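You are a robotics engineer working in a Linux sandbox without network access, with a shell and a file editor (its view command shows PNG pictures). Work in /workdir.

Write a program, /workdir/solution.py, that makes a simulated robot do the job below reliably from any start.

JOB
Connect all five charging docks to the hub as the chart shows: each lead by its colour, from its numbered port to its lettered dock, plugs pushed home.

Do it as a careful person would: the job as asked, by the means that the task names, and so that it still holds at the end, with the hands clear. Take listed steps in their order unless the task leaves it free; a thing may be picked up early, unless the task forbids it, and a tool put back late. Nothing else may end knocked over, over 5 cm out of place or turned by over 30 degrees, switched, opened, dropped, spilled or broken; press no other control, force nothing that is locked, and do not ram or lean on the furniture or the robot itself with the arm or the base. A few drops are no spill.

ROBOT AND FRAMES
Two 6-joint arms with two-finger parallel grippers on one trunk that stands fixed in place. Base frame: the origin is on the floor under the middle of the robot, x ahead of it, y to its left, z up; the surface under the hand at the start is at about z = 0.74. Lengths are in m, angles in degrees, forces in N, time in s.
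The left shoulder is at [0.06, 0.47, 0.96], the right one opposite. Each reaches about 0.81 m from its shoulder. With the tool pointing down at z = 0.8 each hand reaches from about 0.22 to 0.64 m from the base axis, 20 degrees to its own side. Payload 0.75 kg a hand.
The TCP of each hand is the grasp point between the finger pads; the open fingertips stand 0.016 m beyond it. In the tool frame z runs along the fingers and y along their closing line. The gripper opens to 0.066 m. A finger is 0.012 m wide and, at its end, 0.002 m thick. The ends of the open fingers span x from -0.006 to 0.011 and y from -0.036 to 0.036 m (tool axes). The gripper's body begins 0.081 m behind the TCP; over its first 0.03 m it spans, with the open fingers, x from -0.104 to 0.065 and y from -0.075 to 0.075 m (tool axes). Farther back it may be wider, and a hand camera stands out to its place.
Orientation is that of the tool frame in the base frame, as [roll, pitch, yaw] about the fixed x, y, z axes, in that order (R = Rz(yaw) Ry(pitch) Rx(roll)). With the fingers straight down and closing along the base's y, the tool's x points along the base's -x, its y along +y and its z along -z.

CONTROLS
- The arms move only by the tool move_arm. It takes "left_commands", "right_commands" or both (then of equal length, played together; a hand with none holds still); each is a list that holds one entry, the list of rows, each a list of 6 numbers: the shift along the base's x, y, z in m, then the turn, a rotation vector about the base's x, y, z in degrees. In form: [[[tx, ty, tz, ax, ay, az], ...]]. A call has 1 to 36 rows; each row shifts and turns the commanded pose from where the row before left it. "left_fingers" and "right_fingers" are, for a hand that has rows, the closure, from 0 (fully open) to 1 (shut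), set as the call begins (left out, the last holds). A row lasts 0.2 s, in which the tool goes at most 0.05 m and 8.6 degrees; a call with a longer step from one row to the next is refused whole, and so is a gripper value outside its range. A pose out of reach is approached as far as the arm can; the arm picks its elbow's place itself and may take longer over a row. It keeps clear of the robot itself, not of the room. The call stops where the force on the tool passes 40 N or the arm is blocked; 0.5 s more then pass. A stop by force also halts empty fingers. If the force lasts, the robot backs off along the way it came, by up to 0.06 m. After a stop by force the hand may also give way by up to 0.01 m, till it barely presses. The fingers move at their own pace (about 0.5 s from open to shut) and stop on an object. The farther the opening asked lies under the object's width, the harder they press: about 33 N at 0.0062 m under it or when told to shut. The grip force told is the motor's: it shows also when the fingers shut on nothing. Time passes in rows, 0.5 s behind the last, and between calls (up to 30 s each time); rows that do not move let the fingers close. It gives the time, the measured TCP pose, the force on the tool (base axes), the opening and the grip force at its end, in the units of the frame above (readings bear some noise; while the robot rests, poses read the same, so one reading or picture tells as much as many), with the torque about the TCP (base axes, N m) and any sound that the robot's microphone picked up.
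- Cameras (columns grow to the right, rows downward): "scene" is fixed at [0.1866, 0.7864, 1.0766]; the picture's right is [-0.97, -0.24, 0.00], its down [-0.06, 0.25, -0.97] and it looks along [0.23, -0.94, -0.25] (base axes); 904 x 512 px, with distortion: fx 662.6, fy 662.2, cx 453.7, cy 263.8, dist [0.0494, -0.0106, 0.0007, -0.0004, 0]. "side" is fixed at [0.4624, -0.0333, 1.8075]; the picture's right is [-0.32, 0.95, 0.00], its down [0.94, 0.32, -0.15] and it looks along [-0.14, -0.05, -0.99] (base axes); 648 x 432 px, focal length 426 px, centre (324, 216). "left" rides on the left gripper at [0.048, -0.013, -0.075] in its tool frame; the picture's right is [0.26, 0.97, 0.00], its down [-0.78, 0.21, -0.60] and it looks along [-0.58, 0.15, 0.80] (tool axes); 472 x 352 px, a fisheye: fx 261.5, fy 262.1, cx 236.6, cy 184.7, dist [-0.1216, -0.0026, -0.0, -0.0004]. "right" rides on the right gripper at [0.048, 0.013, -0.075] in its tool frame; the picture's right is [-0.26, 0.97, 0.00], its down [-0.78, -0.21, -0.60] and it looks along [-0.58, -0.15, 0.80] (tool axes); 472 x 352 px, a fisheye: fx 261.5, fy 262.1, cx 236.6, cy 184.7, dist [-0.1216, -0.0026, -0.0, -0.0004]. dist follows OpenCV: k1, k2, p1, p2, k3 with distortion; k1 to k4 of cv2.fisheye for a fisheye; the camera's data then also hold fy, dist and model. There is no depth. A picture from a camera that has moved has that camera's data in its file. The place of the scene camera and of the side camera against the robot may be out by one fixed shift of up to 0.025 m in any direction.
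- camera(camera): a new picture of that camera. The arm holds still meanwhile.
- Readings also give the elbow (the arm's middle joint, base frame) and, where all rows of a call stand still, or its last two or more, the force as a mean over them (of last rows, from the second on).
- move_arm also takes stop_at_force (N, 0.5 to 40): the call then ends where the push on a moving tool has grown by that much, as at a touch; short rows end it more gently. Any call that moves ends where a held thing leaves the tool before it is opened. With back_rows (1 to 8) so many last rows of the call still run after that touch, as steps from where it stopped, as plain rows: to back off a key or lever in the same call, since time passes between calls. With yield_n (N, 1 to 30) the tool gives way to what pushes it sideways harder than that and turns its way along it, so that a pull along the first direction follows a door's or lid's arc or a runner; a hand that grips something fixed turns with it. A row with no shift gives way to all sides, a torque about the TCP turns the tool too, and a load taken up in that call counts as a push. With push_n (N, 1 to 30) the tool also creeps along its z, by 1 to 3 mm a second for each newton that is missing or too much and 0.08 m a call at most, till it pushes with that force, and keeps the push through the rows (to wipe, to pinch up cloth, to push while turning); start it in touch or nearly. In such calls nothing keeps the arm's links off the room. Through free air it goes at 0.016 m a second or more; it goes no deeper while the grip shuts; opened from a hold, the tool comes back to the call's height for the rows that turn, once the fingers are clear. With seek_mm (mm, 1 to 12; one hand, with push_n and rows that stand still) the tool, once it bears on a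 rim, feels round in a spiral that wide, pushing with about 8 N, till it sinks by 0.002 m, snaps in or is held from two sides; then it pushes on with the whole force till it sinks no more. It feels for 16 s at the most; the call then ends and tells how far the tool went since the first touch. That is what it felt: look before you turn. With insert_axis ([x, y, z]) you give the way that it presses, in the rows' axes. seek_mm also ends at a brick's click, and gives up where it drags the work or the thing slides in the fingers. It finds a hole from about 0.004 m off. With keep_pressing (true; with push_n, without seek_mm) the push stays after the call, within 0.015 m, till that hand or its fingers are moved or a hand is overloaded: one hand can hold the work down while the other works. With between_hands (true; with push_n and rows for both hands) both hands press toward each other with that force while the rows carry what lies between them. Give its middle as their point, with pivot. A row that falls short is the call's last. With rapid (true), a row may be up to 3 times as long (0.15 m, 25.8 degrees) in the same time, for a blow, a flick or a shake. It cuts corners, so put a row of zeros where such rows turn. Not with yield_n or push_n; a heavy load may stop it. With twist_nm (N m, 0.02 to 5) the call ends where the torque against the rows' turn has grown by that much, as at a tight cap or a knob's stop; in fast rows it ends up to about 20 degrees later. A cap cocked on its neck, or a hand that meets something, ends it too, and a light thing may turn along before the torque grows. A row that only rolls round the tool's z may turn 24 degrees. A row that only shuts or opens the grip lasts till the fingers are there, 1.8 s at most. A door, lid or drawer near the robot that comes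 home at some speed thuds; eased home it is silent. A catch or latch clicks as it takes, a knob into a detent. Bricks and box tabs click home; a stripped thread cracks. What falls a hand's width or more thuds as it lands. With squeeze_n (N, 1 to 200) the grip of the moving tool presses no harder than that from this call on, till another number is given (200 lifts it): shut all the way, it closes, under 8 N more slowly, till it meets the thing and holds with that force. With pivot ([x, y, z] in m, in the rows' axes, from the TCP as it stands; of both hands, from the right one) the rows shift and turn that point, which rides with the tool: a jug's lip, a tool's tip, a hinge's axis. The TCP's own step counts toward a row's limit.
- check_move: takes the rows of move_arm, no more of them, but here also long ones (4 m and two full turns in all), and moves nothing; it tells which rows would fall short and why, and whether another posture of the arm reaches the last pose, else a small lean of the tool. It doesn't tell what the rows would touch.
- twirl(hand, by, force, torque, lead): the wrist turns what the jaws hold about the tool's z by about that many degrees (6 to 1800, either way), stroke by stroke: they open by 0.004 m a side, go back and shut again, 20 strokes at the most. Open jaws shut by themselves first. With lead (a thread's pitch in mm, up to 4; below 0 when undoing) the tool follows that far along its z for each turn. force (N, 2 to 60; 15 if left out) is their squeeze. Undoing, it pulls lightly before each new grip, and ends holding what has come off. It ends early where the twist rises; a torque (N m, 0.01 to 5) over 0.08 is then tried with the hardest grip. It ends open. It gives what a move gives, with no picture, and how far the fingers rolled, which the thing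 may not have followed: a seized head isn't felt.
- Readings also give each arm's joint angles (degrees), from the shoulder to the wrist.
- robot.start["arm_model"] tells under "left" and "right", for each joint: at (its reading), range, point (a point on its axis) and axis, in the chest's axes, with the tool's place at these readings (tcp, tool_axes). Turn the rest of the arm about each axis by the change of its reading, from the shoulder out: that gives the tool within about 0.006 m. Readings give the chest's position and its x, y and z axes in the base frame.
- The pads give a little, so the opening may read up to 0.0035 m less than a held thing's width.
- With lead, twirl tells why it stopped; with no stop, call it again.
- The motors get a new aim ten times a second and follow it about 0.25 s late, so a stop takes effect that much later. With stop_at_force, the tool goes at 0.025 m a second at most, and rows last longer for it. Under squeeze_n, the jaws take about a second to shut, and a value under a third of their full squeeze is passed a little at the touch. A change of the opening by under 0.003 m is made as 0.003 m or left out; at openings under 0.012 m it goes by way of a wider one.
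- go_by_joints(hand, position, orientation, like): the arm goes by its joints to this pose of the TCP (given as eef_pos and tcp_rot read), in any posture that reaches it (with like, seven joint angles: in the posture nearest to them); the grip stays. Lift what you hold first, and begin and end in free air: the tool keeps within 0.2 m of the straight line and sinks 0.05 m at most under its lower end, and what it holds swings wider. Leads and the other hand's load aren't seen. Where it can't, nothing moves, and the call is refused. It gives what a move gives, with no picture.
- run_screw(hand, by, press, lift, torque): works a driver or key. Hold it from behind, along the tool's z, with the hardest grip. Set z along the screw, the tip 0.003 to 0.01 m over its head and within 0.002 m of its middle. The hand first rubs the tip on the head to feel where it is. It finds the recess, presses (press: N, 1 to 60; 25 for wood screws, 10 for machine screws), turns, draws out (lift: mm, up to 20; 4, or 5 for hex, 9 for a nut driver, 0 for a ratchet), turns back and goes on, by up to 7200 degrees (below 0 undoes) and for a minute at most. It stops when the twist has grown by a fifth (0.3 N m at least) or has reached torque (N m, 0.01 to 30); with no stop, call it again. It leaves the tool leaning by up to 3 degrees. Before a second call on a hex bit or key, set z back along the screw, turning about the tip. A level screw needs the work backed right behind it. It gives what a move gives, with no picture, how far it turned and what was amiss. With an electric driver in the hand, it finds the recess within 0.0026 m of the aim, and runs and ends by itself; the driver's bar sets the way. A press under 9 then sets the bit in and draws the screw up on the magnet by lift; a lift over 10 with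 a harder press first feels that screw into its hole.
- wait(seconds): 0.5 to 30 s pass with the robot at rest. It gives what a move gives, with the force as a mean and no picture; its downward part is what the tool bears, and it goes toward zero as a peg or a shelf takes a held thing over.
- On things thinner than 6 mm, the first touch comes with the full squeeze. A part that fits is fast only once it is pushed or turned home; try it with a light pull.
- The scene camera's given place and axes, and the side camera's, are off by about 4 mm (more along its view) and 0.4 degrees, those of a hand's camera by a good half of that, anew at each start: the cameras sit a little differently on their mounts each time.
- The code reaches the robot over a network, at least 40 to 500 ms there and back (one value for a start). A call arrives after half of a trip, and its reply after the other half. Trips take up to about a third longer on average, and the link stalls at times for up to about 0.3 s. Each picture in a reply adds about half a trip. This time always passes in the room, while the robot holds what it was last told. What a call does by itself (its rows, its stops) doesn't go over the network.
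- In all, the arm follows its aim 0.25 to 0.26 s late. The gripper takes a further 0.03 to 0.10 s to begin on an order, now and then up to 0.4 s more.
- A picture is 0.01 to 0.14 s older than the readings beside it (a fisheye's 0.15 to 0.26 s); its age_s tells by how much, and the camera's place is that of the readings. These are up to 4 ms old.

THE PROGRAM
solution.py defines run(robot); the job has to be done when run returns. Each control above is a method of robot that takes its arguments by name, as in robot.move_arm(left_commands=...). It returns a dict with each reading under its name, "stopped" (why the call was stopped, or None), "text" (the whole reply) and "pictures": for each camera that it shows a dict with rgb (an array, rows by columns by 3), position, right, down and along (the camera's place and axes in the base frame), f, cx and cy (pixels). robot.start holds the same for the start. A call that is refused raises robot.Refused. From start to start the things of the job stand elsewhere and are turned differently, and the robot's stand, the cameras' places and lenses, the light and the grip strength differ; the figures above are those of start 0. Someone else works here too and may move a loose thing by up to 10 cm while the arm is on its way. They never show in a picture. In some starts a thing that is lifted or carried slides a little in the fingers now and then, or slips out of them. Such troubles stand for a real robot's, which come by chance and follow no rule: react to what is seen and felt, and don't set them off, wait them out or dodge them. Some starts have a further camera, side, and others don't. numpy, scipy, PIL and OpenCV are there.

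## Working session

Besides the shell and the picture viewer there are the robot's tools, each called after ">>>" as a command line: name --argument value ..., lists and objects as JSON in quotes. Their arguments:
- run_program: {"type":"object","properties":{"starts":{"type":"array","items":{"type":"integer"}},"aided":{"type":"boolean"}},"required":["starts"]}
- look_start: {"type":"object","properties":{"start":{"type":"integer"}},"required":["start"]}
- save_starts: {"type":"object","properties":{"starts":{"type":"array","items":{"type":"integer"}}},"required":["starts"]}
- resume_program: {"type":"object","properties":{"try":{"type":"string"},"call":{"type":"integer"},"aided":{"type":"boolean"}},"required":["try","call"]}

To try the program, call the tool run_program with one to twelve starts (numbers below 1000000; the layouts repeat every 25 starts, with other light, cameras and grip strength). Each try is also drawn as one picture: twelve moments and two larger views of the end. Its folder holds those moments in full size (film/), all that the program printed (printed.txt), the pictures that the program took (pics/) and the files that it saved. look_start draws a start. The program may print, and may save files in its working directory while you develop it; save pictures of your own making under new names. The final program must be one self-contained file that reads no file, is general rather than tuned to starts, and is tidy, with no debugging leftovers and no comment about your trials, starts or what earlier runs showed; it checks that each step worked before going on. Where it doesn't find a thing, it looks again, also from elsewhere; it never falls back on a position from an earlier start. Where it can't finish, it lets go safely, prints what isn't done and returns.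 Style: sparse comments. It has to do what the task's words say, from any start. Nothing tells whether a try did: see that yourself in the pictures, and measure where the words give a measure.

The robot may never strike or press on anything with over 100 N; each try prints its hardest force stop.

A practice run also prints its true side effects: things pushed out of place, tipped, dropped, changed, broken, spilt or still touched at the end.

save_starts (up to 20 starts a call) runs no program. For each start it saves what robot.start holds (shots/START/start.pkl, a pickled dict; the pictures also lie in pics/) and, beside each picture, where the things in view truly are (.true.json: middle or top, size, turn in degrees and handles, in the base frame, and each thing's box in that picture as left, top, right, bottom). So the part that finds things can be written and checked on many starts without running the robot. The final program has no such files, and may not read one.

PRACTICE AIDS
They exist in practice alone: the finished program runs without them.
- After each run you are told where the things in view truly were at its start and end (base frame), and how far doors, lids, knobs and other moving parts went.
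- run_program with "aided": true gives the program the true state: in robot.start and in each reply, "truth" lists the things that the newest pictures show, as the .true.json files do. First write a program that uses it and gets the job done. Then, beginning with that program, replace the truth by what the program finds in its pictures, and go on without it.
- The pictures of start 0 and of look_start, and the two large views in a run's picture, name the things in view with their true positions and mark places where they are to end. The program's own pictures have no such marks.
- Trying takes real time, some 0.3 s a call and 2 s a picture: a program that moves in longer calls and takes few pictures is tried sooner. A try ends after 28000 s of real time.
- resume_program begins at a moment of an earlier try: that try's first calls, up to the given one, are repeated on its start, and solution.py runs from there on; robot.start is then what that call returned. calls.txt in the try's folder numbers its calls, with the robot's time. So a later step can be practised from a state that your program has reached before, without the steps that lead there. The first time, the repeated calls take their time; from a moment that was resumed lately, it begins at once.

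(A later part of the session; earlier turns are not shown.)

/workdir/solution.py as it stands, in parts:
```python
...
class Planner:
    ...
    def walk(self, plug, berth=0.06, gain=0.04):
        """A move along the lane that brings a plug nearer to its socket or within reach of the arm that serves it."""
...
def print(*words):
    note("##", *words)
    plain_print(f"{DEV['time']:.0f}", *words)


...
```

```bash
cd /workdir; cat build.py; cat src/c_view.py src/f_read.py
```

```text
import glob,sys
s=''.join(open(f).read() for f in sorted(glob.glob('/workdir/src/[a-z]_*.py')))
if 'final' in sys.argv: s=''.join(l for l in s.splitlines(True) if not l.rstrip().endswith('# dev'))
else: s+=open('/workdir/dev.py').read()
open('/workdir/solution.py','w').write(s); compile(s,'solution.py','exec'); print(len(s.splitlines()),'lines')


# ---------------------------------------------------------------- pictures

# One finger in the tool frame (mm), y counted from its pad.
TIP_NEAR, TIP_FAR, TIP_OUTER = np.array([[7.8, 0, 15.8], [-1.7, 0.1, 15.8], [7.8, 2.7, 15.8]])
NECK, HEEL = np.array([[18.4, 25.3, -36.7], [-25.7, 6.6, -51.6]])
FINGER = [
    [TIP_NEAR, TIP_FAR, TIP_OUTER, TIP_FAR + 2 * Y, NECK, HEEL, (18, 4.5, -36.7), (-27, 26, -51.6), (-27, 7, -57),
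     (17, 26, -56.5)],
    [(18 + 7.5 * np.cos(t), y, -46.5 + 10 * np.sin(t)) for t in np.radians([-90, -55, -20, 15, 50, 90]) for y in (6, 27)],
    [(x, y, z) for x in (-27, 17.5) for y in (7, 27) for z in (-55, -90)]]

EDGE = np.dtype([("point", float, 3), ("tangent", float, 3), ("bright", float, 3), ("faces", float, (2, 3)),
                 ("radius", float), ("line", bool), ("part", int)])


def straight_edge(start, end, count, bright, faces=0, radius=0, line=False):
    """Samples of a step toward the bright side, or of a thin light line."""
    edges = np.zeros(count, EDGE)
    span = np.subtract(end, start)
    edges["point"] = start + np.outer((np.arange(count) + 1) / (count + 1), span)
    edges["tangent"], edges["bright"], edges["faces"] = unit(span), bright, faces
    edges["radius"], edges["line"] = radius, line
    return edges


def sample(image, uv):
    uv = np.asarray(uv, np.float32)
    flat = uv.reshape(-1, 2)
    padded = np.resize(flat, (-(-len(flat) // 1024) + 1, 1024, 2)) if len(flat) else np.zeros((1, 1, 2), np.float32)
    values = cv2.remap(image, padded, None, cv2.INTER_LINEAR)
    return values.reshape(-1, *image.shape[2:])[:len(flat)].reshape(uv.shape[:-1] + image.shape[2:])


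def blur(image, sigma):
    return cv2.GaussianBlur(image, (0, 0), sigma)


def across(uv, normal, reach):
    """Pixel positions on short lines across edges, three side by side."""
    steps = np.arange(-reach - 4, reach + 4.01, 0.25)
    tangent = normal[:, ::-1] * [1, -1]
    lines = uv[:, None] + steps[:, None] * normal[:, None]
    return steps, lines + np.array([-0.8, 0, 0.8])[:, None, None, None] * tangent[:, None]


def peak(steps, response, reach):
    """Offset and height of the best nearby peak on each line."""
    steps, response = steps[16:-16], response[:, 16:-16]
    crest = (response[:, 1:-1] >= response[:, :-2]) & (response[:, 1:-1] >= response[:, 2:])
    best = (crest * (response * np.exp(-0.5 * (steps / reach) ** 2))[:, 1:-1]).argmax(1)
    rows = np.arange(len(best))
    before, top, after = (response[rows, best + k] for k in range(3))
    fine = np.clip(0.5 * (before - after) / (before - 2 * top + after - 1e-9), -1, 1)
    return steps[best + 1] + 0.25 * fine, np.maximum(top, 0) * crest[rows, best]


def robust(residual, scale):
    return 1 / (1 + (residual / scale) ** 2) ** 2


def picture_pose(picture):
    return from_axes(picture["position"], [picture["right"], picture["down"], picture["along"]])


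class View:
    """A fisheye picture and the pose of its camera."""
    FIELD = 62 * DEG

    def __init__(self, picture, pose):
        self.rgb, self.pose = picture["rgb"].astype(np.float32), pose
        self.focal, self.centre = np.array([picture["f"], picture["fy"]]), np.array([picture["cx"], picture["cy"]])
        self.distortion = np.r_[picture["dist"][3::-1], 1]
        self.arm, self.q, self.tracked, self.fit = None, None, False, 0
        self.grey = 16 * np.sqrt(self.rgb[..., 0])
        self.free = np.zeros(self.grey.shape, np.float32)
        rim = self.pixels(np.array([np.sin(self.FIELD), 0, np.cos(self.FIELD)]))[0] - self.centre[0]
        cv2.circle(self.free, self.centre.round().astype(int), int(rim), 1, -1)
        self.free[:3] = self.free[-3:] = self.free[:, :3] = self.free[:, -3:] = 0

    @property
    def eye(self):
        return self.pose[:3, 3]

    def pixels(self, local):
        radius = np.hypot(local[..., 0], local[..., 1]) + 1e-12
        angle = np.minimum(np.arctan2(radius, local[..., 2]), 1.45)
        return local[..., :2] * (angle * np.polyval(self.distortion, angle ** 2) / radius)[..., None] * self.focal + self.centre

    def project(self, points):
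        return self.pixels((points - self.eye) @ self.pose[:3, :3])

    def shows(self, points):
        return sample(self.free, self.project(points)) > 0.99

    def outline(self, corners):
        """The silhouette of a convex body, as a ring of its corners."""
        rays = unit(corners - self.eye)
        middle = unit(rays.mean(0))
        plane = np.linalg.svd(middle[None])[2][1:]
        flat = (rays / (rays @ middle)[:, None]) @ plane.T
        return corners[cv2.convexHull(flat.astype(np.float32), returnPoints=False)[:, 0]]

    def cover(self, bodies, margin=0):
        """The pixels that these convex bodies take up."""
        mask = np.zeros(self.grey.shape, np.uint8)
        for corners in bodies:
            ring = self.outline(corners)
            dense = ring[:, None] + np.linspace(0, 1, 10)[:, None] * (np.roll(ring, -1, 0) - ring)[:, None]
            if (unit(dense - self.eye) @ self.pose[:3, 2]).max() > np.cos(self.FIELD):
                cv2.fillPoly(mask, [(16 * self.project(dense.reshape(-1, 3))).astype(np.int32)], 1, shift=4)
        return cv2.dilate(mask, cv2.getStructuringElement(cv2.MORPH_ELLIPSE, (2 * margin + 1,) * 2)) > 0

    def normals(self, points, tangents, toward):
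        uv = self.project(points)
        normal = unit(self.project(points + 1e-4 * tangents) - uv)[:, ::-1] * [1, -1]
        side = ((self.project(points + 1e-4 * toward) - uv) * normal).sum(1)
        return uv, np.where(side[:, None] < 0, -normal, normal)

    def match(self, edges, reach):
        """Where the edges really are: pixel, normal and weight for each."""
        uv, normal = self.normals(edges["point"], edges["tangent"], edges["bright"])
        steps, lines = across(uv, normal, reach)
        profile = sample(self.grey, lines).mean(0)
        response = np.where(edges["line"][:, None], -16 * gaussian_filter1d(profile, 3, order=2),
                            4 * gaussian_filter1d(profile, 2.5, order=1))
        offset, height = peak(steps, response, reach)
        return uv + offset[:, None] * normal, normal, np.minimum(height / 4, 1) ** 2

    def misfit(self, points, target, normal):
        """Residuals along the normals in pixels, and their gradients by the points."""
        uv = self.project(points)
        gradient = np.stack([((self.project(points + 1e-5 * axis) - uv) * normal).sum(1) for axis in (X, Y, Z)], 1)
        return ((uv - target) * normal).sum(1), gradient / 1e-5

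    def slopes(self, sigma):
        """Brightness gradients of capped length, spread over sigma pixels."""
        smooth = blur(self.grey, 1.0)
        gradient = np.dstack([cv2.Sobel(smooth, cv2.CV_32F, 1, 0), cv2.Sobel(smooth, cv2.CV_32F, 0, 1)]) / 8
        return blur(gradient * (self.free / np.maximum(np.linalg.norm(gradient, axis=2), 4))[..., None], sigma)


def on_fingers(points, width):
    points = np.array(points) * MM + Y * width / 2
    return [points, points * [1, -1, 1]]


def fingers(tool, width):
    return [transform(tool, side) for hull in FINGER for side in on_fingers(hull, width)]


def fit_mount(picture, mount):
    """The camera's true pose on the hand, from the edges of the open fingers."""
    lines = [(TIP_OUTER, 0.25 * TIP_OUTER + 0.75 * NECK, 14, (1, 1, 0.5)),
             (TIP_FAR, 0.2 * TIP_FAR + 0.8 * HEEL, 20, (-1, -1, 0.2)), (TIP_NEAR, TIP_FAR, 3, (0, -1, 1))]
    edges = np.concatenate([straight_edge(*ends, count, np.multiply(bright, (1, sign, 1)))
                            for *line, count, bright in lines for ends, sign in zip(on_fingers(line, Arm.OPEN), (1, -1))])
    view, change = View(picture, mount), np.zeros(6)
    shifts = np.mgrid[-11:12, -11:12, -10:11:2].reshape(3, -1).T * MM
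    normal = view.normals(edges["point"], edges["tangent"], edges["bright"])[1]
    scores = (sample(view.slopes(2), view.project(edges["point"] - shifts[:, None])) * normal).sum((1, 2))
    change[:3] = shifts[scores.argmax()]
    view.pose = twisted(mount, change)
    prior = np.diag(np.r_[np.full(3, 4 * MM), np.full(3, 0.25 * DEG)] ** -2)
    for reach in (6, 4, 3, 2, 2):
        target, normal, weight = view.match(edges, reach)
        for _ in range(2):
            residual, gradient = view.misfit(edges["point"], target, normal)
            jacobian = np.c_[-gradient, np.cross(gradient, edges["point"] - view.eye)]
            weighted = jacobian.T * weight * robust(residual, 0.6 * reach) * 2
            change -= np.linalg.solve(weighted @ jacobian + prior, weighted @ residual + prior @ change)
            view.pose = twisted(mount, change)
    return view.pose


# ---------------------------------------------------------------- labels and chart

GLYPH = 20


def glyph_stencil(char, height):
    canvas = np.zeros((160, 160), np.uint8)
    cv2.putText(canvas, char, (30, 120), cv2.FONT_HERSHEY_SIMPLEX, 4, 255, 15)
    left, top, wide, high = cv2.boundingRect(canvas)
    if char == "1":
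        canvas[top + high - 15:top + high, left:left + 2 * wide - 16] = 255
        wide = 2 * wide - 16
    size = round(height * (0.7 if char.isdigit() else 1.1 * wide / high)), height
    stencil = cv2.resize(canvas[top:top + high, left:left + wide], size, interpolation=cv2.INTER_AREA)
    return blur(np.pad(stencil, ((2, 2), (2 + (height - size[0]) // 2,) * 2)).astype(np.float32), 1)


def glyph_scores(patch, alphabet):
    """How well each character fits a patch; digits are light on dark, letters dark on light."""
    patch = np.float32(patch if alphabet.isdigit() else -patch)
    return np.array([max(cv2.matchTemplate(patch, glyph_stencil(char, GLYPH + change), cv2.TM_CCOEFF_NORMED).max()
                         for change in (-2, 0, 2)) for char in alphabet])


PATCH = np.moveaxis(np.mgrid[-16:17, -16:17], 0, -1) / GLYPH


def label_scores(view, part, socket):
    """The scores of the label on top of and on the front of a socket, where in sight, each with its weight."""
    results = []
    for (place, up, height), face in zip(part.LABEL_PLACES, (Z, -X)):
        centre = socket + np.array(place) * MM
        points = centre - height * MM * (PATCH[..., :1] * up + PATCH[..., 1:] * Y)
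        sight = view.eye - centre
        rows = height * MM * view.focal[0] * (sight @ face) / (sight @ sight)
        if rows > 6 and view.shows(points[3:-3, 5:-5]).all():
            results.append((glyph_scores(sample(view.grey, view.project(points)), part.LABELS), min(rows, 15)))
    return results


def assignment(scores):
    """The best one-to-one choice of a column for each row, or None unless it is clearly the best."""
    rows, columns = linear_sum_assignment(scores, maximize=True)
    chosen = scores[rows, columns]
    swaps = chosen[:, None] + chosen - scores[:, columns] - scores[:, columns].T + np.eye(len(rows))
    note("swaps", swaps.min(), np.unravel_index(swaps.argmin(), swaps.shape), np.sort(chosen)[1])  # dev
    return columns if np.sort(chosen)[1] > 0.45 and swaps.min() > 0.08 else None


def chart_bars(view, depth):
    """The view redrawn on an upright plane, and the two ends of each coloured bar in it."""
    z, y = np.mgrid[1.1:0.76:-MM, 0.6:-0.6:-MM]
    uv = view.project(np.dstack([np.full(y.shape, depth), y, z]))
    rgb, valid = sample(view.rgb, uv), sample(view.free, uv) > 0.99
    neutral, bars = np.median(rgb[valid][::11], axis=0), {}
    for colour in ("red", "yellow", "green", "blue"):
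        mask = np.uint8((likeness(rgb, neutral, colour) > 0.9) & valid)
        count, labels, stats, _ = cv2.connectedComponentsWithStats(mask)
        long = [k for k in range(1, count) if stats[k, 2] > 100 and 4 < stats[k, 4] / stats[k, 2] < 20]
        if long:
            points = np.argwhere(labels == max(long, key=lambda k: stats[k, 4]))[:, ::-1]
            middle = points.mean(0)
            way = np.linalg.svd(points - middle, full_matrices=False)[2][0]
            way *= np.sign(way[0])
            bars[colour] = middle + np.outer(np.percentile((points - middle) @ way, [0.5, 99.5]), way)
    return rgb, bars


def read_chart(view, depth):
    """For each colour the port's number and the dock's letter, or None if this view does not tell."""
    rgb, bars = chart_bars(view, depth)
    if len(bars) < 4:
        return None
    pitch, length, readings = 31, 200, []
    for white in range(5):
        colours = sorted(bars, key=lambda colour: bars[colour][:, 1].mean())
        colours.insert(white, "white")
        seen = np.concatenate([bars[colour] for colour in colours if colour in bars])
        drawn = np.array([(50.0 + u, pitch * (row + 1)) for row in range(5) if row != white for u in (0, length)])
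        warp = cv2.findHomography(seen, drawn)[0]
        if warp is None or np.abs(cv2.perspectiveTransform(seen[None], warp)[0] - drawn).max() > 2.5:
            continue
        sheet = cv2.warpPerspective(np.sqrt(rgb.mean(2)), warp, (length + 100, 6 * pitch))
        tables = [np.array([glyph_scores(cv2.getRectSubPix(sheet, (31, 29), (column, pitch * (row + 1))), part.LABELS)
                            for row in range(5)]) for part, column in ((Hub, 33), (Dock, length + 70))]
        ports, docks = map(assignment, tables)
        if ports is not None and docks is not None:
            readings.append({colour: (Hub.LABELS[port], Dock.LABELS[dock]) for colour, port, dock in zip(colours, ports, docks)})
    return readings[0] if len(readings) == 1 else None
```

```bash
cd /workdir; cat src/d_bench.py
```

```text
# ---------------------------------------------------------------- hub and docks

def box_edges(low, high, polarity):
    edges, ends = [], np.array([low, high])
    for along in range(3):
        first, second = (along + 1) % 3, (along + 2) % 3
        for i, j in np.ndindex(2, 2):
            line = ends.copy()
            line[:, first], line[:, second] = ends[i, first], ends[j, second]
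            faces = np.eye(3)[[first, second]] * [[2 * i - 1], [2 * j - 1]]
            count = int((high[along] - low[along]) / (5 * MM))
            edges.append(straight_edge(*line, count, -polarity * faces.sum(0), faces))
    return edges


class Hub:
    """The hub's shape, from the foot of its front's middle."""
    LOW, HIGH = np.array([[0, -97, 0], [74, 97, 55]]) * MM
    SOCKETS = np.array([(0, 36 * k, 32.1) for k in (2, 1, 0, -1, -2)]) * MM
    BODIES = [box(LOW, HIGH)]
    LABELS, LABEL_PLACES = "12345", [((20.5, 0, 22.9), X, 26), ((0, 0, 14), Z, 13.2)]
    KIND = "flat"

    @classmethod
    def edges(cls):
        edges = box_edges(cls.LOW, cls.HIGH, -1)
        for socket in cls.SOCKETS:
            corners = socket + np.array([(0, 1, 1), (0, 1, -1), (0, -1, -1), (0, -1, 1)]) * (0, 6.9 * MM, 3.1 * MM)
            edges += [straight_edge(corners[k - 1], corners[k], 3 if k % 2 else 5, 0, -X, line=True) for k in range(4)]
        return np.concatenate(edges)


class Dock:
    """A dock's shape with its battery, from the foot of its front's middle."""
    LOW, HIGH = np.array([[0, -25.6, 0], [63.3, 25.6, 50.2]]) * MM
    SOCKETS = np.array([(0, 0, 32.4)]) * MM
    BODIES = [box(LOW, HIGH), box((40, -7, 50), (54, 7, 100)) * MM]
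    LABELS, LABEL_PLACES = "ABCDE", [((18.5, 0, 17.8), X, 23), ((0, 0, -21.1), Z, 14.6)]
    KIND = "round"

    @classmethod
    def edges(cls):
        edges = box_edges(cls.LOW, cls.HIGH, 1)
        for angle in np.arange(12) * 30 * DEG:
            outward = rot(angle * X) @ Y
            point, tangent = cls.SOCKETS[0] + 2.9 * MM * outward, np.cross(X, outward) * MM
            edges.append(straight_edge(point - tangent, point + tangent, 1, outward, -X))
        battery = np.array([(47, 0, 58), (47, 0, 98)]) * MM
        return np.concatenate(edges + [straight_edge(*battery, 5, side, 0, 7 * MM) for side in (Y, -Y)])


class Bench:
    """A Kalman filter over where the hub and docks stand and how each hand's true pose differs from its reading.

    For each arm it holds joint offsets, flex under gravity, a shift of the base and a part that changes with posture.
    """
    OFFSETS, FLEX, BASE, LOCAL = slice(0, 6), slice(6, 9), slice(9, 12), slice(12, 18)
    SPREAD = np.r_[np.radians([1.5, 1.5, 2, 3, 3, 3.5, 0.7, 0.7, 0.7]), np.full(3, 3 * MM),
                   np.radians([0.2, 0.25, 0.3, 0.5, 0.5, 0.5])]
    SIZE = len(SPREAD)

    def __init__(self, arms):
        self.first = {arm: k * self.SIZE for k, arm in enumerate(arms)}
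        self.state, self.cov = np.zeros(2 * self.SIZE), np.diag(np.tile(self.SPREAD, 2) ** 2)
        self.last_q = {arm: arm.q for arm in arms}
        self.parts, self.edges = [], np.zeros(0, EDGE)

    def places(self, state=None):
        flat = (self.state if state is None else state)[2 * self.SIZE:].reshape(-1, 2)
        return np.c_[flat, np.full(len(flat), TABLE)]

    def front(self):
        return self.places()[:, 0].min()

    def bodies(self):
        return [body + place for part, place in zip(self.parts, self.places()) for body in part.BODIES]

    def tool(self, arm, q, state=None):
        """The tool's true pose at the read joint angles, and its Jacobian by the arm's part of the state."""
        own = (self.state if state is None else state)[self.first[arm]:][:self.SIZE]
        flex = np.zeros((6, 3))
        flex[[1, 2, 4], [0, 1, 2]] = arm.chain.forward(q)[1][2, [1, 2, 4]] / [0.4, 0.4, 0.15]
        pose, jacobian = arm.chain.forward(q + own[self.OFFSETS] + flex @ own[self.FLEX] + own[self.LOCAL])
        return shifted(pose, own[self.BASE]), np.c_[jacobian, jacobian @ flex, np.eye(6, 3), jacobian]

    def true(self, arm):
        return self.tool(arm, arm.q)[0]

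    def reading_for(self, arm, pose):
        """What the arm reads when its tool truly has this pose."""
        q = arm.chain.solve(pose, arm.rest)
        for _ in range(3):
            reading = twisted(arm.chain.forward(q)[0], twist(self.tool(arm, q)[0], pose))
            q = arm.chain.solve(reading, q)
        return reading

    def camera(self, view, state):
        """Sets the view's pose; gives the Jacobian of that pose by the state."""
        tool, by_own = self.tool(view.arm, view.q, state)
        view.pose = tool @ view.arm.mount
        jacobian = np.zeros((6, len(state)))
        by_own[:3] += np.cross(by_own[3:].T, view.eye - tool[:3, 3]).T
        jacobian[:, self.first[view.arm]:][:, :self.SIZE] = by_own
        return jacobian

    def advance(self, view):
        """Lets the posture-bound part of the error fade with the way that the arm has come."""
        kept = np.exp(-np.linalg.norm(view.q - self.last_q[view.arm]) / 1.2 - 0.015)
        self.last_q[view.arm] = view.q
        local = np.arange(self.SIZE)[self.LOCAL] + self.first[view.arm]
        self.state[local] *= kept
        self.cov[local] *= kept
        self.cov[:, local] *= kept
        self.cov[local, local] += (1 - kept ** 2) * self.SPREAD[self.LOCAL] ** 2
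        self.camera(view, self.state)

    def visible(self, view, edges, places):
        """The edges in sight, as they lie in the room."""
        edges = edges.copy()
        edges["point"] += places[edges["part"]]
        sight = unit(view.eye - edges["point"])
        sideways = unit(edges["bright"] - sight * (sight * edges["bright"]).sum(1, keepdims=True)) * [1, 1, 0]
        edges["point"] += edges["radius"][:, None] * unit(sideways)
        facing = (edges["faces"] @ sight[..., None])[..., 0]
        on_face = (edges["faces"][:, 0] == edges["faces"][:, 1]).all(1)
        seen = np.where(on_face, facing[:, 0] > 0.3, (facing.prod(1) < 0) & (facing.max(1) > 0.15))
        seen = (seen | (edges["radius"] > 0)) & view.shows(edges["point"])
        for part, place in zip(self.parts, places):
            hits = (np.array([part.LOW + MM, part.HIGH - MM])[:, None] + place - edges["point"]) / (sight + 1e-12)
            seen &= hits.min(0).max(1) > np.minimum(hits.max(0).min(1), np.where(hits.max(0).min(1) > 0, 9, -9))
        return edges[seen]

    def guesses(self, view, count, tries):
        """States drawn from the filter's belief whose edges fall best on the picture's gradients."""
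        by_state = self.camera(view, self.state)
        edges = self.visible(view, self.edges[~self.edges["line"]], self.places())
        if len(edges) < 6:
            return []
        edges = edges[::len(edges) // 150 + 1]
        normal = view.normals(edges["point"], edges["tangent"], edges["bright"])[1]
        root, dice = np.linalg.cholesky(self.cov), np.random.default_rng(0)
        draws = 1.3 * dice.standard_normal((tries, len(self.state)))
        for sigma, keep in ((4, 40), (2.5, 40), (1.5, 0)):
            changes = draws @ root.T
            twists, shifts = changes @ by_state.T, changes[:, 2 * self.SIZE:].reshape(len(draws), -1, 2)
            points = edges["point"] - view.eye - twists[:, None, :3]
            points[..., :2] += shifts[:, edges["part"]]
            uv = view.pixels(points @ (Rotation.from_rotvec(twists[:, 3:]).as_matrix() @ view.pose[:3, :3]))
            order = np.argsort(-(sample(view.slopes(sigma), uv) * normal).sum((1, 2)))
            if keep:
                jitter = min(0.6, sigma / np.sqrt(uv.var(0).mean()))
                draws = np.repeat(draws[order[:keep]], 25, 0)
                draws += jitter * dice.standard_normal(draws.shape) * (np.arange(len(draws)) % 25 > 0)[:, None]
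        chosen = []
        for index in order:
            if len(chosen) < count and all(np.abs(uv[index] - uv[other]).mean() > 2.5 for other in chosen):
                chosen.append(index)
        return list(self.state + changes[chosen])

    def align(self, view, state, reaches):
        """Fits the state to the edges near it; gives its score, the state, its information and the edges' weights."""
        prior = np.linalg.inv(self.cov)
        for reach in reaches:
            self.camera(view, state)
            start = self.places(state)
            edges = self.visible(view, self.edges, start)
            if len(edges) < 6:
                return -np.inf, state, prior, edges, np.zeros(len(edges))
            target, normal, strength = view.match(edges, reach)
            for _ in range(3):
                by_state = self.camera(view, state)
                points = edges["point"] + (self.places(state) - start)[edges["part"]]
                residual, gradient = view.misfit(points, target, normal)
                jacobian = np.c_[-gradient, np.cross(gradient, points - view.eye)] @ by_state
                for axis in range(2):
                    jacobian[np.arange(len(edges)), 2 * self.SIZE + 2 * edges["part"] + axis] = gradient[:, axis]
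                weight = strength * robust(residual, 0.6 * reach)
                information = prior + (jacobian.T * weight) @ jacobian
                state = state - np.linalg.solve(information, jacobian.T @ (weight * residual) + prior @ (state - self.state))
        return weight.sum() - 0.5 * (state - self.state) @ prior @ (state - self.state), state, information, edges, weight

    def track(self, view, count=3, tries=1000, needed=0.3):
        """Corrects the filter and the view's pose by the picture, if enough of the newest part or of all fits."""
        starts = [self.state] + (self.guesses(view, count, tries) if count else [])
        fits = [self.align(view, state, (5, 3, 2, 1.5)) for state in starts]
        score, state, information, edges, weight = max(fits, key=lambda fit: fit[0])
        view.fit = score / max(len(edges), 1)
        if score > 8 and view.fit > needed:
            self.state, self.cov = state, np.linalg.inv((information + information.T) / 2)
            view.tracked = True
        self.camera(view, self.state)
        return view.tracked

    def add(self, part, place, spread):
        edges = part.edges()
        edges["part"] = len(self.parts)
        self.parts, self.edges = self.parts + [part], np.concatenate([self.edges, edges])
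        self.state, self.cov = np.r_[self.state, place[:2]], np.pad(self.cov, (0, 2))
        self.cov[-2:, -2:] = np.diag(np.square(spread))

    def drop(self, index):
        kept = np.delete(np.arange(len(self.state)), 2 * (self.SIZE + index) + np.arange(2))
        self.state, self.cov = self.state[kept], self.cov[np.ix_(kept, kept)]
        self.parts, self.edges = self.parts[:index] + self.parts[index + 1:], self.edges[self.edges["part"] != index]
        self.edges["part"] -= self.edges["part"] > index

    def find_hub(self, view):
        before = self.parts, self.edges, self.state, self.cov
        ahead = view.eye + 0.28 * unit(view.pose[:3, 2] * [1, 1, 0])
        self.add(Hub, ahead, (0.03, 0.08))
        if not self.track(view, 8, 12000, 0.45):
            self.parts, self.edges, self.state, self.cov = before

    def find_docks(self, view):
        """Looks along the hub's row for docks that are not known yet."""
        grid = np.mgrid[-0.03:0.031:0.005, -0.55:0.55:0.003, 0:1].reshape(3, -1).T + self.places()[0]
        edges = Dock.edges()
        points = grid[:, None] + edges["point"] + edges["radius"][:, None] * edges["bright"]
        facing = np.einsum("gei,eki->gek", view.eye - points, edges["faces"])
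        uv, normal = view.normals(points.reshape(-1, 3), *(np.tile(edges[key], (len(grid), 1)) for key in ("tangent", "bright")))
        agreement = (sample(view.slopes(1.5), uv) * normal).sum(1).reshape(len(grid), -1)
        frontal = np.abs(grid[:, 1] - view.eye[1]) < 0.8 * (grid[:, 0] - view.eye[0])
        scores = (agreement * (facing.prod(2) <= 0)).sum(1) * view.shows(grid + Dock.SOCKETS[0]) * frontal
        for _ in range(7):
            for part, place in zip(self.parts, self.places()):
                scores[np.abs(grid[:, 1] - place[1]) < part.HIGH[1] + 1.2 * Dock.HIGH[1]] = 0
            best = scores.argmax()
            if len(self.parts) > len(Dock.LABELS) or scores[best] < 4:
                return
            scores[np.abs(grid[:, 1] - grid[best, 1]) < 0.012] = 0
            before = self.parts, self.edges, self.state, self.cov
            self.add(Dock, grid[best], (0.008, 0.005))
            *_, state, information, seen, weight = self.align(view, self.state, (4, 3, 2, 1.5))
            own = seen["part"] == len(self.parts) - 1
            hole = own & (seen["faces"] == -X).all((1, 2))
            labels = label_scores(view, Dock, self.places(state)[-1] + Dock.SOCKETS[0])
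            note("  dock", own.sum(), weight[own].mean() if own.any() else 0, weight[hole].sum(), max([fit.max() for fit, _ in labels] + [0]), self.places(state)[-1] - self.places(state)[0])  # dev
            if own.sum() > 30 and weight[own].mean() > 0.35 and weight[hole].sum() > 5 and any(
                    fit.max() > 0.55 for fit, _ in labels):
                self.state, self.cov = state, np.linalg.inv((information + information.T) / 2)
            else:
                self.parts, self.edges, self.state, self.cov = before
            self.camera(view, self.state)
```

```bash
cd /workdir && cat build.py && python3 build.py final && wc solution.py && grep -nE "note\(|mark\(|keep\(|overhead|overtime|# dev|open\(|pickle" solution.py | head -20; python3 -m pyflakes solution.py 2>&1 | head; grep -n "^import\|^from" solution.py; grep -c "#" solution.py
```

```text
import glob,sys
s=''.join(open(f).read() for f in sorted(glob.glob('/workdir/src/[a-z]_*.py')))
if 'final' in sys.argv: s=''.join(l for l in s.splitlines(True) if not l.rstrip().endswith('# dev'))
else: s+=open('/workdir/dev.py').read()
open('/workdir/solution.py','w').write(s); compile(s,'solution.py','exec'); print(len(s.splitlines()),'lines')
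2262 lines
  2262  14130 119766 solution.py
python3.13: No module named pyflakes
2:import itertools
3:from collections import Counter, namedtuple
4:from operator import itemgetter
6:import cv2
7:import numpy as np
8:from scipy.ndimage import gaussian_filter1d
9:from scipy.optimize import linear_sum_assignment
10:from scipy.spatial.transform import Rotation
14
```

```bash
cd /workdir && cat src/j_job.py
```

```text
# ---------------------------------------------------------------- the job

class Job(Workplace):
    def __init__(self, robot):
        super().__init__(robot)
        self.upper, self.known_inserters, self.known_takers = {}, {}, {}

    def errands(self, plug):
        return [Errand(self, arm, plug, pitch) for pitch in PITCHES for arm in self.arms]

    def inserters(self, plug):
        if plug not in self.known_inserters:
            self.known_inserters[plug] = [errand for errand in self.errands(plug) if errand.ease_in() > 0.1]
        return self.known_inserters[plug]

    def takers(self, plug):
        """The errands that can take a plug up as it lies: by its body if possible, or else by its cable."""
        def able(errands):
            for errand in errands:
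                errand.ease = errand.ease_at(plug.seen.pose)
            return [errand for errand in errands if errand.ease > 0.1]

        if plug.seen and plug not in self.known_takers:
            self.known_takers[plug] = direct = able(self.errands(plug))
            if plug.covered or not direct:
                trail, grips = self.trail(plug, plug.seen.pose), sorted(Tug.GRIPS, key=lambda grip: plug.mishaps[grip[0]])
                tugs = (able([Tug(self, arm, plug, pitch, trail, index, skew) for pitch in PITCHES for arm in self.arms])
                        for index, skew in grips if self.snags(plug, trail[index]) < 15)
                self.known_takers[plug] = next(filter(None, tugs), direct)
        return self.known_takers.get(plug, [])

    def scan_from(self, x, y, z, pitch):
        arm = max(self.arms, key=lambda arm: arm.sign * y + 0.02 * (arm not in self.parked))
        pose = tool_pose((x, y, z), 0, pitch)
        return self.scan(arm, pose, Arm.OPEN) if self.leeway(arm, pose) > -0.1 else None

    def scan_over(self, x, y):
        self.scan_from(np.clip(x - 0.04, 0.27, 0.36), y, 0.88, 5 * DEG)

    def search(self, plug, looks):
        """Looks for a plug, first near where it was."""
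        ys, near = self.bench.places()[:, 1], self.pose_of(plug)[:2, 3]
        stations = [(np.hypot(x + ahead - near[0], y - near[1]), x, y, z, (pitch + 10 * (abs(y) < 0.2)) * DEG)
                    for x, z, pitch, ahead in ((0.33, 0.9, 5, 0.05), (0.26, 0.88, 5, 0.05), (0.4, 0.87, 5, 0.05), (0.23, 0.87, -30, -0.03))
                    for y in np.arange(ys.min() - 0.15 + 0.03 * (plug.failures % 3), ys.max() + 0.2, 0.09)]
        for _, *station in sorted(stations)[:looks]:
            if not (plug.seen and plug.seen.score > 0.66):
                self.scan_from(*station)

    def trace(self, plug):
        """Takes a plug that does not show to lie where its cable ends, as followed from the lead's other plug."""
        cable = self.cables[plug.colour] > 0.5
        places = Plan.GRID[cable][:, :2]
        if len(places) < 200:
            return
        track, reached = cv2.dilate(np.uint8(cable), np.ones((15, 15))), np.zeros(cable.shape, np.uint8)
        reached[tuple(np.argwhere(cable)[np.linalg.norm(places - self.pose_of(plug.partner)[:2, 3], axis=1).argmin()])] = 1
        rounds = np.zeros(len(places))
        for _ in range(400):
            reached = cv2.dilate(reached, None) & track
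            rounds += reached[cable]
        places, rounds = places[rounds > 0], rounds[rounds > 0]
        if np.ptp(rounds) > 60:
            end = places[rounds.argmin()]
            way = unit(end - places[np.linalg.norm(places - end, axis=1) < 0.05].mean(0))
            reach = 0.01 if end[0] < Chain.RAIL[0] + 0.02 else -0.01
            plug.last, plug.covered = plug.shape.lying(*(end + reach * way), np.arctan2(way[1], way[0])), True
            plug.seen = Sighting(plug.colour, plug.last, Sighting.GUESS, 1, 1 if plug.kind == "flat" else -1)

    def crossings(self, planner, first, second):
        """Looks where two leads cross; gives for each place the lead on top, the place nearest to the plugs first."""
        near = np.array([behind(self.pose_of(end), back) for lead, other in ((first, second), (second, first))
                         for end in lead for back in np.arange(0, 0.19, 0.02)
                         if outside(hull(planner.area(other[0])), behind(self.pose_of(end), back)) < 0.012])
        evidence = {}
        for x, aside in ((0.25, 0), (0.27, 0.045), (0.24, -0.045)) if len(near) > 4 else ():
            plan = self.scan_from(x, near[:, 1].mean() + aside, 0.86, 5 * DEG)
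            for place, value in plan.crossings(first[0].colour, second[0].colour) if plan else ():
                if np.linalg.norm(near - place, axis=1).min() < 0.04:
                    place = next((known for known in evidence if np.linalg.norm(place - known) < 0.02), tuple(place))
                    evidence[place] = evidence.get(place, 0) + value
        if len(near) > 4: note("crossing", first[0].colour, second[0].colour, [(round(p[0] * 100), round(p[1] * 100), round(float(v), 2)) for p, v in evidence.items()])  # dev
        least = np.clip(0.5 * max(map(abs, evidence.values()), default=0), 0.1, 0.6)
        places = sorted(evidence, key=lambda place: sum(self.nearest(lead, place)[0] for lead in (first, second)))
        return [(place, first if evidence[place] > 0 else second) for place in places if abs(evidence[place]) > least]

    def nearest(self, lead, place):
        """The distance of a lead's nearer plug from a place, and that plug."""
        return min(((np.linalg.norm(self.pose_of(end)[:2, 3] - place), end) for end in lead), key=itemgetter(0))

    def sort_out(self, planner, first, second):
        """Finds which of two leads lies on top; where they are hooked together, lifts one off the first crossing."""
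        for _ in range(4):
            crossings = self.crossings(planner, first, second)
            if not crossings:
                return
            (front, top), (rear, under) = crossings[0], next((c for c in crossings if c[1] != crossings[0][1]), crossings[0])
            self.upper[frozenset((first[0].colour, second[0].colour))] = under[0].colour
            self.known_takers = {}
            move = under != top and planner.unhook(self.nearest(top, front)[1], self.nearest(under, front)[1], rear)
            if not move:
                return
            try:
                self.handle(planner, move.errand, move.spot)
            except Trouble as trouble:
                print(trouble)
            overhead()  # dev

    def handle(self, planner, errand, spot):
        """Carries a plug to its socket, or to the pose spot on the table."""
        plug = errand.plug
        note(plug, plug.label, errand.arm.side + "tug" * isinstance(errand, Tug), round(errand.pitch / DEG), "from", plug.seen.place * 1000, round(heading(plug.seen.pose) / DEG), "via", None if spot is None else (spot[:2, 3] * 1000, round(heading(spot) / DEG)))  # dev
        try:
            errand.take()
            planner.note_lift(plug)
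            self.cables[plug.colour][:], self.sharpness[:], self.mirages[plug.colour] = 0, 2.2, []
            for other in self.plugs:
                other.covered = False
            if spot is None:
                errand.insert()
            else:
                plug.tried.append(spot[1, 3])
                errand.lay(spot)
        except Trouble as trouble:
            plug.mishaps[errand.way] += trouble.WEIGHT
            if not isinstance(trouble, Moved):
                self.recover(errand)
            elif plug.covered:
                self.scan_over(*behind(self.pose_of(plug), 0.09))
            raise
        if not plug.partner.home and any(other.seen and planner.lies_under(other, plug) for other in self.plugs):
            self.scan_over(*self.pose_of(plug.partner)[:2, 3])

    def recover(self, errand):
        """Lays a plug that is still in the hand back where it was, or else lifts the empty hand clear."""
        arm, plug, tool = errand.arm, errand.plug, self.bench.true(errand.arm)
        if errand.grasp is not None and errand.origin is not None and errand.holds():
            self.move(arm, shifted(tool, min(0, self.bench.front() - 0.05 - tool[0, 3]) * X), step=0.012, free=False)
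            return errand.lay(errand.origin)
        if errand.origin is not None and not plug.home:
            plug.last = errand.shape.lying(*tool[:2, 3], facing(tool))
            plug.home = np.linalg.norm(tool[:3, 3] - self.socket(plug)) < 0.06
        plug.doubted = plug.home
        errand.let_go(Errand.TIGHT_MARGIN)
        self.scan(arm)

    def verify(self, plug):
        """Looks closely whether a plug is home, and presses it in if it stands out."""
        errand = easiest(self.errands(plug), Errand.ease_in)
        tool, colouring = grasp_pose(plug.shape, self.seated(plug), errand.pitch), 0
        for back, aside in ((0.02, 0), (0.035, 0.025), (0.01, -0.02)):
            view = self.scan(errand.arm, shifted(backed(tool, back, 0.05), aside * errand.arm.sign * Y), 0.04).view
            gap, colouring = self.gap(view, plug), colouring + self.colouring(view, plug) / 3
            if gap is not None and gap < 2.2 * MM:
                break
        plug.doubted = False
        if gap is None and (colouring < 0.5 or plug.colour == "white"):
            plug.home, plug.last = False, self.seated(plug, -0.04)
            raise Trouble(f"{plug} has come out")
        if gap is not None and gap > 2.2 * MM:
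            plug.failures += 1
            try:
                errand.push_home(gap)
            except Trouble:
                self.recover(errand)
                raise

    def step(self, planner, plug):
        """Makes the next move toward connecting a plug."""
        for other in self.plugs:
            if not other.home and not other.seen and (other is plug or other.failures < 2):
                self.search(other, 50 if other is plug else 5)
                other.failures += not other.seen
        if not plug.seen:
            self.trace(plug)
        self.known_takers = {}
        move = planner.next_move()
        if not move:
            plug.seen, plug.tried = None, []
            raise Trouble(f"{plug} cannot be taken up")
        self.handle(planner, move.errand, move.spot)
        overhead()  # dev

    def work_through(self, planner):
        """Goes on till every plug is home or given up; tells whether any had to be moved."""
        moved = False
        for _ in range(80):
            popped = any("pop" in arm.heard for arm in self.arms)
            for arm in self.arms:
                arm.heard.clear()
            for plug in self.plugs:
                plug.doubted = plug.home and (plug.doubted or popped)
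            doubted = [plug for plug in self.plugs if plug.doubted and not plug.given_up]
            plug = min(doubted, key=lambda plug: self.socket(plug)[1]) if doubted else planner.next_plug()
            if overtime(): return False  # dev
            if plug is None:
                break
            try:
                if doubted:
                    self.verify(plug)
                else:
                    moved = True
                    self.step(planner, plug)
            except Trouble as trouble:
                print(trouble)
                plug.failures += trouble.WEIGHT
        return moved

    def connect(self):
        """Connects the leads, then looks over all plugs again till nothing is left to put right."""
        for plug in self.plugs:
            self.search(plug, 6)
        planner = Planner(self)
        for first, second in itertools.combinations(planner.leads, 2):
            self.sort_out(planner, first, second)
        self.work_through(planner)
        for _ in range(3):
            for plug in self.plugs:
                plug.doubted, plug.failures = plug.home, min(plug.failures, Plug.PATIENCE / 2)
            if not self.work_through(planner):
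                return


def run(robot):
    job = Job(robot)
    try:
        job.survey()
        job.connect()
    except Trouble as trouble:
        print(trouble)
    for arm in job.arms:
        try:
            job.park(arm)
        except Trouble as trouble:
            print(trouble)
    for plug in job.plugs:
        if not plug.home or plug.doubted:
            print(f"not done: {plug} is not home")
```

```bash
cd /workdir && cat > unused.py <<'E'
import ast,re,collections
s=open('solution.py').read(); t=ast.parse(s)
names=collections.Counter(re.findall(r'[A-Za-z_]\w*',s))
for n in ast.walk(t):
    if isinstance(n,(ast.FunctionDef,ast.ClassDef)) and names[n.name]<2: print('def',n.name,n.lineno)
    if isinstance(n,ast.FunctionDef):
        st={x.id for x in ast.walk(n) if isinstance(x,ast.Name) and isinstance(x.ctx,ast.Store)}
        ld={x.id for x in ast.walk(n) if isinstance(x,ast.Name) and isinstance(x.ctx,ast.Load)}
        for v in st-ld-{'_'}: print('var',n.name,v,n.lineno)
        for a in n.args.args:
            if a.arg not in ld and a.arg!='self': print('arg',n.name,a.arg)
sa={x.attr for x in ast.walk(t) if isinstance(x,ast.Attribute) and isinstance(x.ctx,ast.Store)}
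la={x.attr for x in ast.walk(t) if isinstance(x,ast.Attribute) and isinstance(x.ctx,ast.Load)}
print('attrs',sa-la)
import builtins
defined={x.id for x in ast.walk(t) if isinstance(x,ast.Name) and isinstance(x.ctx,ast.Store)}|{n.name for n in ast.walk(t) if isinstance(n,(ast.FunctionDef,ast.ClassDef))}|{a.arg for a in ast.walk(t) if isinstance(a,ast.arg)}|{(a.asname or a.name) for a in ast.walk(t) if isinstance(a,ast.alias)}|set(dir(builtins))|{h.name for h in ast.walk(t) if isinstance(h,ast.ExceptHandler)}
print('undef',{x.id for x in ast.walk(t) if isinstance(x,ast.Name)}-defined)
print([k for k in defined if k and k not in dir(builtins) and names[k]<2])
print('maxlen',max(map(len,s.splitlines())))
E
python3 unused.py; grep -n "#" solution.py; grep -n "Refused" solution.py; grep -n "\.label\|\.fit\b" solution.py
```

```text
var track weight 672
def __str__ 1097
attrs set()
undef set()
['__str__']
maxlen 139
28:# ---------------------------------------------------------------- geometry
157:# ---------------------------------------------------------------- arm
317:# ---------------------------------------------------------------- pictures
319:# One finger in the tool frame (mm), y counted from its pad.
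491:# ---------------------------------------------------------------- hub and docks
735:# ---------------------------------------------------------------- plugs
737:# Tints as log(red / green), log(blue / green), against the table's.
850:        # A glint on the plug does not run on past it, as a cable does.
924:                # The shaded side of a white plug may pass for white only from close by.
985:# ---------------------------------------------------------------- labels and chart
1075:# ---------------------------------------------------------------- what is where
1365:# ---------------------------------------------------------------- handling one plug
1722:# ---------------------------------------------------------------- the order of moves
2030:# ---------------------------------------------------------------- the job
217:            except self.robot.Refused as refusal:
238:        except self.robot.Refused as refusal:
389:        self.arm, self.q, self.tracked, self.fit = None, None, False, 0
677:        view.fit = score / max(len(edges), 1)
678:        if score > 8 and view.fit > needed:
1082:        self.partner = self.part = self.offset = self.label = self.seen = self.last = None
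1335:                    plug.label = chart[plug.colour][plug.kind == Dock.KIND]
1336:                    plug.part, plug.offset = sockets[plug.label]
```

```bash
cd /workdir && sed -n 655,690p solution.py; grep -n "\.fit" src/*.py dev.py; sed -n 200,260p solution.py
```

```text
            start = self.places(state)
            edges = self.visible(view, self.edges, start)
            if len(edges) < 6:
                return -np.inf, state, prior, edges, np.zeros(len(edges))
            target, normal, strength = view.match(edges, reach)
            for _ in range(3):
                by_state = self.camera(view, state)
                points = edges["point"] + (self.places(state) - start)[edges["part"]]
                residual, gradient = view.misfit(points, target, normal)
                jacobian = np.c_[-gradient, np.cross(gradient, points - view.eye)] @ by_state
                for axis in range(2):
                    jacobian[np.arange(len(edges)), 2 * self.SIZE + 2 * edges["part"] + axis] = gradient[:, axis]
                weight = strength * robust(residual, 0.6 * reach)
                information = prior + (jacobian.T * weight) @ jacobian
                state = state - np.linalg.solve(information, jacobian.T @ (weight * residual) + prior @ (state - self.state))
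        return weight.sum() - 0.5 * (state - self.state) @ prior @ (state - self.state), state, information, edges, weight

    def track(self, view, count=3, tries=1000, needed=0.3):
        """Corrects the filter and the view's pose by the picture, if enough of the newest part or of all fits."""
        starts = [self.state] + (self.guesses(view, count, tries) if count else [])
        fits = [self.align(view, state, (5, 3, 2, 1.5)) for state in starts]
        score, state, information, edges, weight = max(fits, key=lambda fit: fit[0])
        view.fit = score / max(len(edges), 1)
        if score > 8 and view.fit > needed:
            self.state, self.cov = state, np.linalg.inv((information + information.T) / 2)
            view.tracked = True
        self.camera(view, self.state)
        return view.tracked

    def add(self, part, place, spread):
        edges = part.edges()
        edges["part"] = len(self.parts)
        self.parts, self.edges = self.parts + [part], np.concatenate([self.edges, edges])
        self.state, self.cov = np.r_[self.state, place[:2]], np.pad(self.cov, (0, 2))
        self.cov[-2:, -2:] = np.diag(np.square(spread))

src/c_view.py:75:        self.arm, self.q, self.tracked, self.fit = None, None, False, 0
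src/d_bench.py:189:        view.fit = score / max(len(edges), 1)
src/d_bench.py:190:        if score > 8 and view.fit > needed:
dev.py:38:    note(f"      [view {view.index} call {DEV['calls']} t {DEV['time']:.0f} {view.arm.side} fit {view.fit:.2f}]")
        """The aim that leaves the joints at q when they come along way."""
        return q - self.droop_terms(q) @ self.droop + np.clip(way / (0.1 * DEG), -1, 1) * self.PLAY

    def send(self, aims, opening=None, still=0, **options):
        rows, last = [], self.chain.forward(self.aim)[0]
        for aim in aims:
            pose = self.chain.forward(aim)[0]
            step = twist(last, pose)
            count = int(max(np.linalg.norm(step[:3]) / 0.048, np.linalg.norm(step[3:]) / (8.3 * DEG))) + 1
            rows += [np.r_[step[:3], step[3:] / DEG] / count] * count
            last = pose
        rows = np.array(rows + [np.zeros(6)] * still)
        if opening is not None:
            options[f"{self.side}_fingers"] = float(1 - opening / self.OPEN)
        for part in np.array_split(rows, -(-len(rows) // 36)):
            try:
                reply = self.robot.move_arm(**{f"{self.side}_commands": [part.tolist()]}, **options)
            except self.robot.Refused as refusal:
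                raise Trouble(f"a move was refused: {refusal}")
            self.sense(reply)
            if self.stopped or "out of reach" in reply["text"]:
                self.restart(1 if self.stopped else 4)
                self.stopped = self.stopped or "out of reach"
                return
        if aims:
            self.aim = aims[-1]

    def restart(self, doubt):
        """After a move that was cut short, the aim is about where the arm stands."""
        self.aim, self.droop[:6] = self.q.copy(), 0
        self.droop_cov[:6, :6] += np.diag(np.r_[np.full(3, 2 * MM), np.full(3, 0.5 * DEG)] ** 2) * doubt ** 2

    def unflip(self):
        """Brings a wrist that has bent backward into its usual posture."""
        angles = Rotation.from_matrix(self.pose[:3, :3]).as_euler("xyz", degrees=True)
        try:
            self.sense(self.robot.go_by_joints(hand=self.side, position=self.pose[:3, 3].tolist(), orientation=angles.tolist(),
                                               like=np.insert(self.q / DEG, 2, 0).tolist()))
        except self.robot.Refused as refusal:
            raise Trouble(f"a move was refused: {refusal}")
        self.restart(4)

    def learn(self, way):
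        moved = np.abs(way) > 0.1 * DEG
        terms = self.droop_terms(self.q)[moved]
        error = (self.q - self.aim + np.sign(way) * self.PLAY)[moved] - terms @ self.droop
        self.droop_cov += np.diag(np.r_[np.full(3, 0.25 * MM), np.full(3, 0.05 * DEG), np.zeros(3)] ** 2)
        spread = terms @ self.droop_cov @ terms.T + np.diag(self.SCATTER[moved] ** 2)
        if error @ np.linalg.solve(spread, error) < 60:
            gain = self.droop_cov @ terms.T @ np.linalg.inv(spread)
            self.droop = self.droop + gain @ error
            self.droop_cov = self.droop_cov - gain @ terms @ self.droop_cov

    def move(self, *poses, step=0.035, opening=None, still=0, free=True):
        """Goes through the poses in straight lines, slowing toward the last."""
        path, last = [self.q], self.pose
        for pose in poses:
            if self.chain.stretch(pose) > Chain.REACH + 0.008:
                raise Trouble("a pose is out of reach")
            change = twist(last, pose)
            rows = max(np.linalg.norm(change[:3]) / step, np.linalg.norm(change[3:]) / (6.5 * DEG))
```

```bash
cd /workdir && sed -n 1,25p src/g_place.py | grep -n label; grep -n "label" src/g_place.py src/h_hand.py src/i_order.py src/j_job.py dev.py | cut -c1-170; cat sub.py
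```

```text
10:        self.partner = self.part = self.offset = self.label = self.seen = self.last = None
src/g_place.py:10:        self.partner = self.part = self.offset = self.label = self.seen = self.last = None
src/g_place.py:243:        """Finds the hub and the docks, reads their labels and the chart, and gives each plug its socket."""
src/g_place.py:266:                    plug.label = chart[plug.colour][plug.kind == Dock.KIND]
src/g_place.py:267:                    plug.part, plug.offset = sockets[plug.label]
src/g_place.py:272:        """For each label its part and the socket's place on that; None while that is in doubt.
src/g_place.py:274:        A dock whose label fits no letter is forgotten, so that it is looked for anew.
src/g_place.py:279:                seen = [label for view in views for label in label_scores(view, part, place + socket)]
src/g_place.py:282:        note("labels", np.array([np.sort(s)[-2:] * 100 for s in scores.values()]).round().ravel())  # dev
src/j_job.py:114:        note(plug, plug.label, errand.arm.side + "tug" * isinstance(errand, Tug), round(errand.pitch / DEG), "from", plug.seen.place * 1000, round(headin
def sub(p,*pairs):
    p='/workdir/'+p; s=open(p).read()
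    for a,b in zip(pairs[::2],pairs[1::2]):
        assert s.count(a)==1,(p,a,s.count(a)); s=s.replace(a,b)
    open(p,'w').write(s)
def between(p,a,b,new):
    p='/workdir/'+p; s=open(p).read(); i=s.index(a); j=s.index(b,i) if b else len(s); open(p,'w').write(s[:i]+new+s[j:])
```

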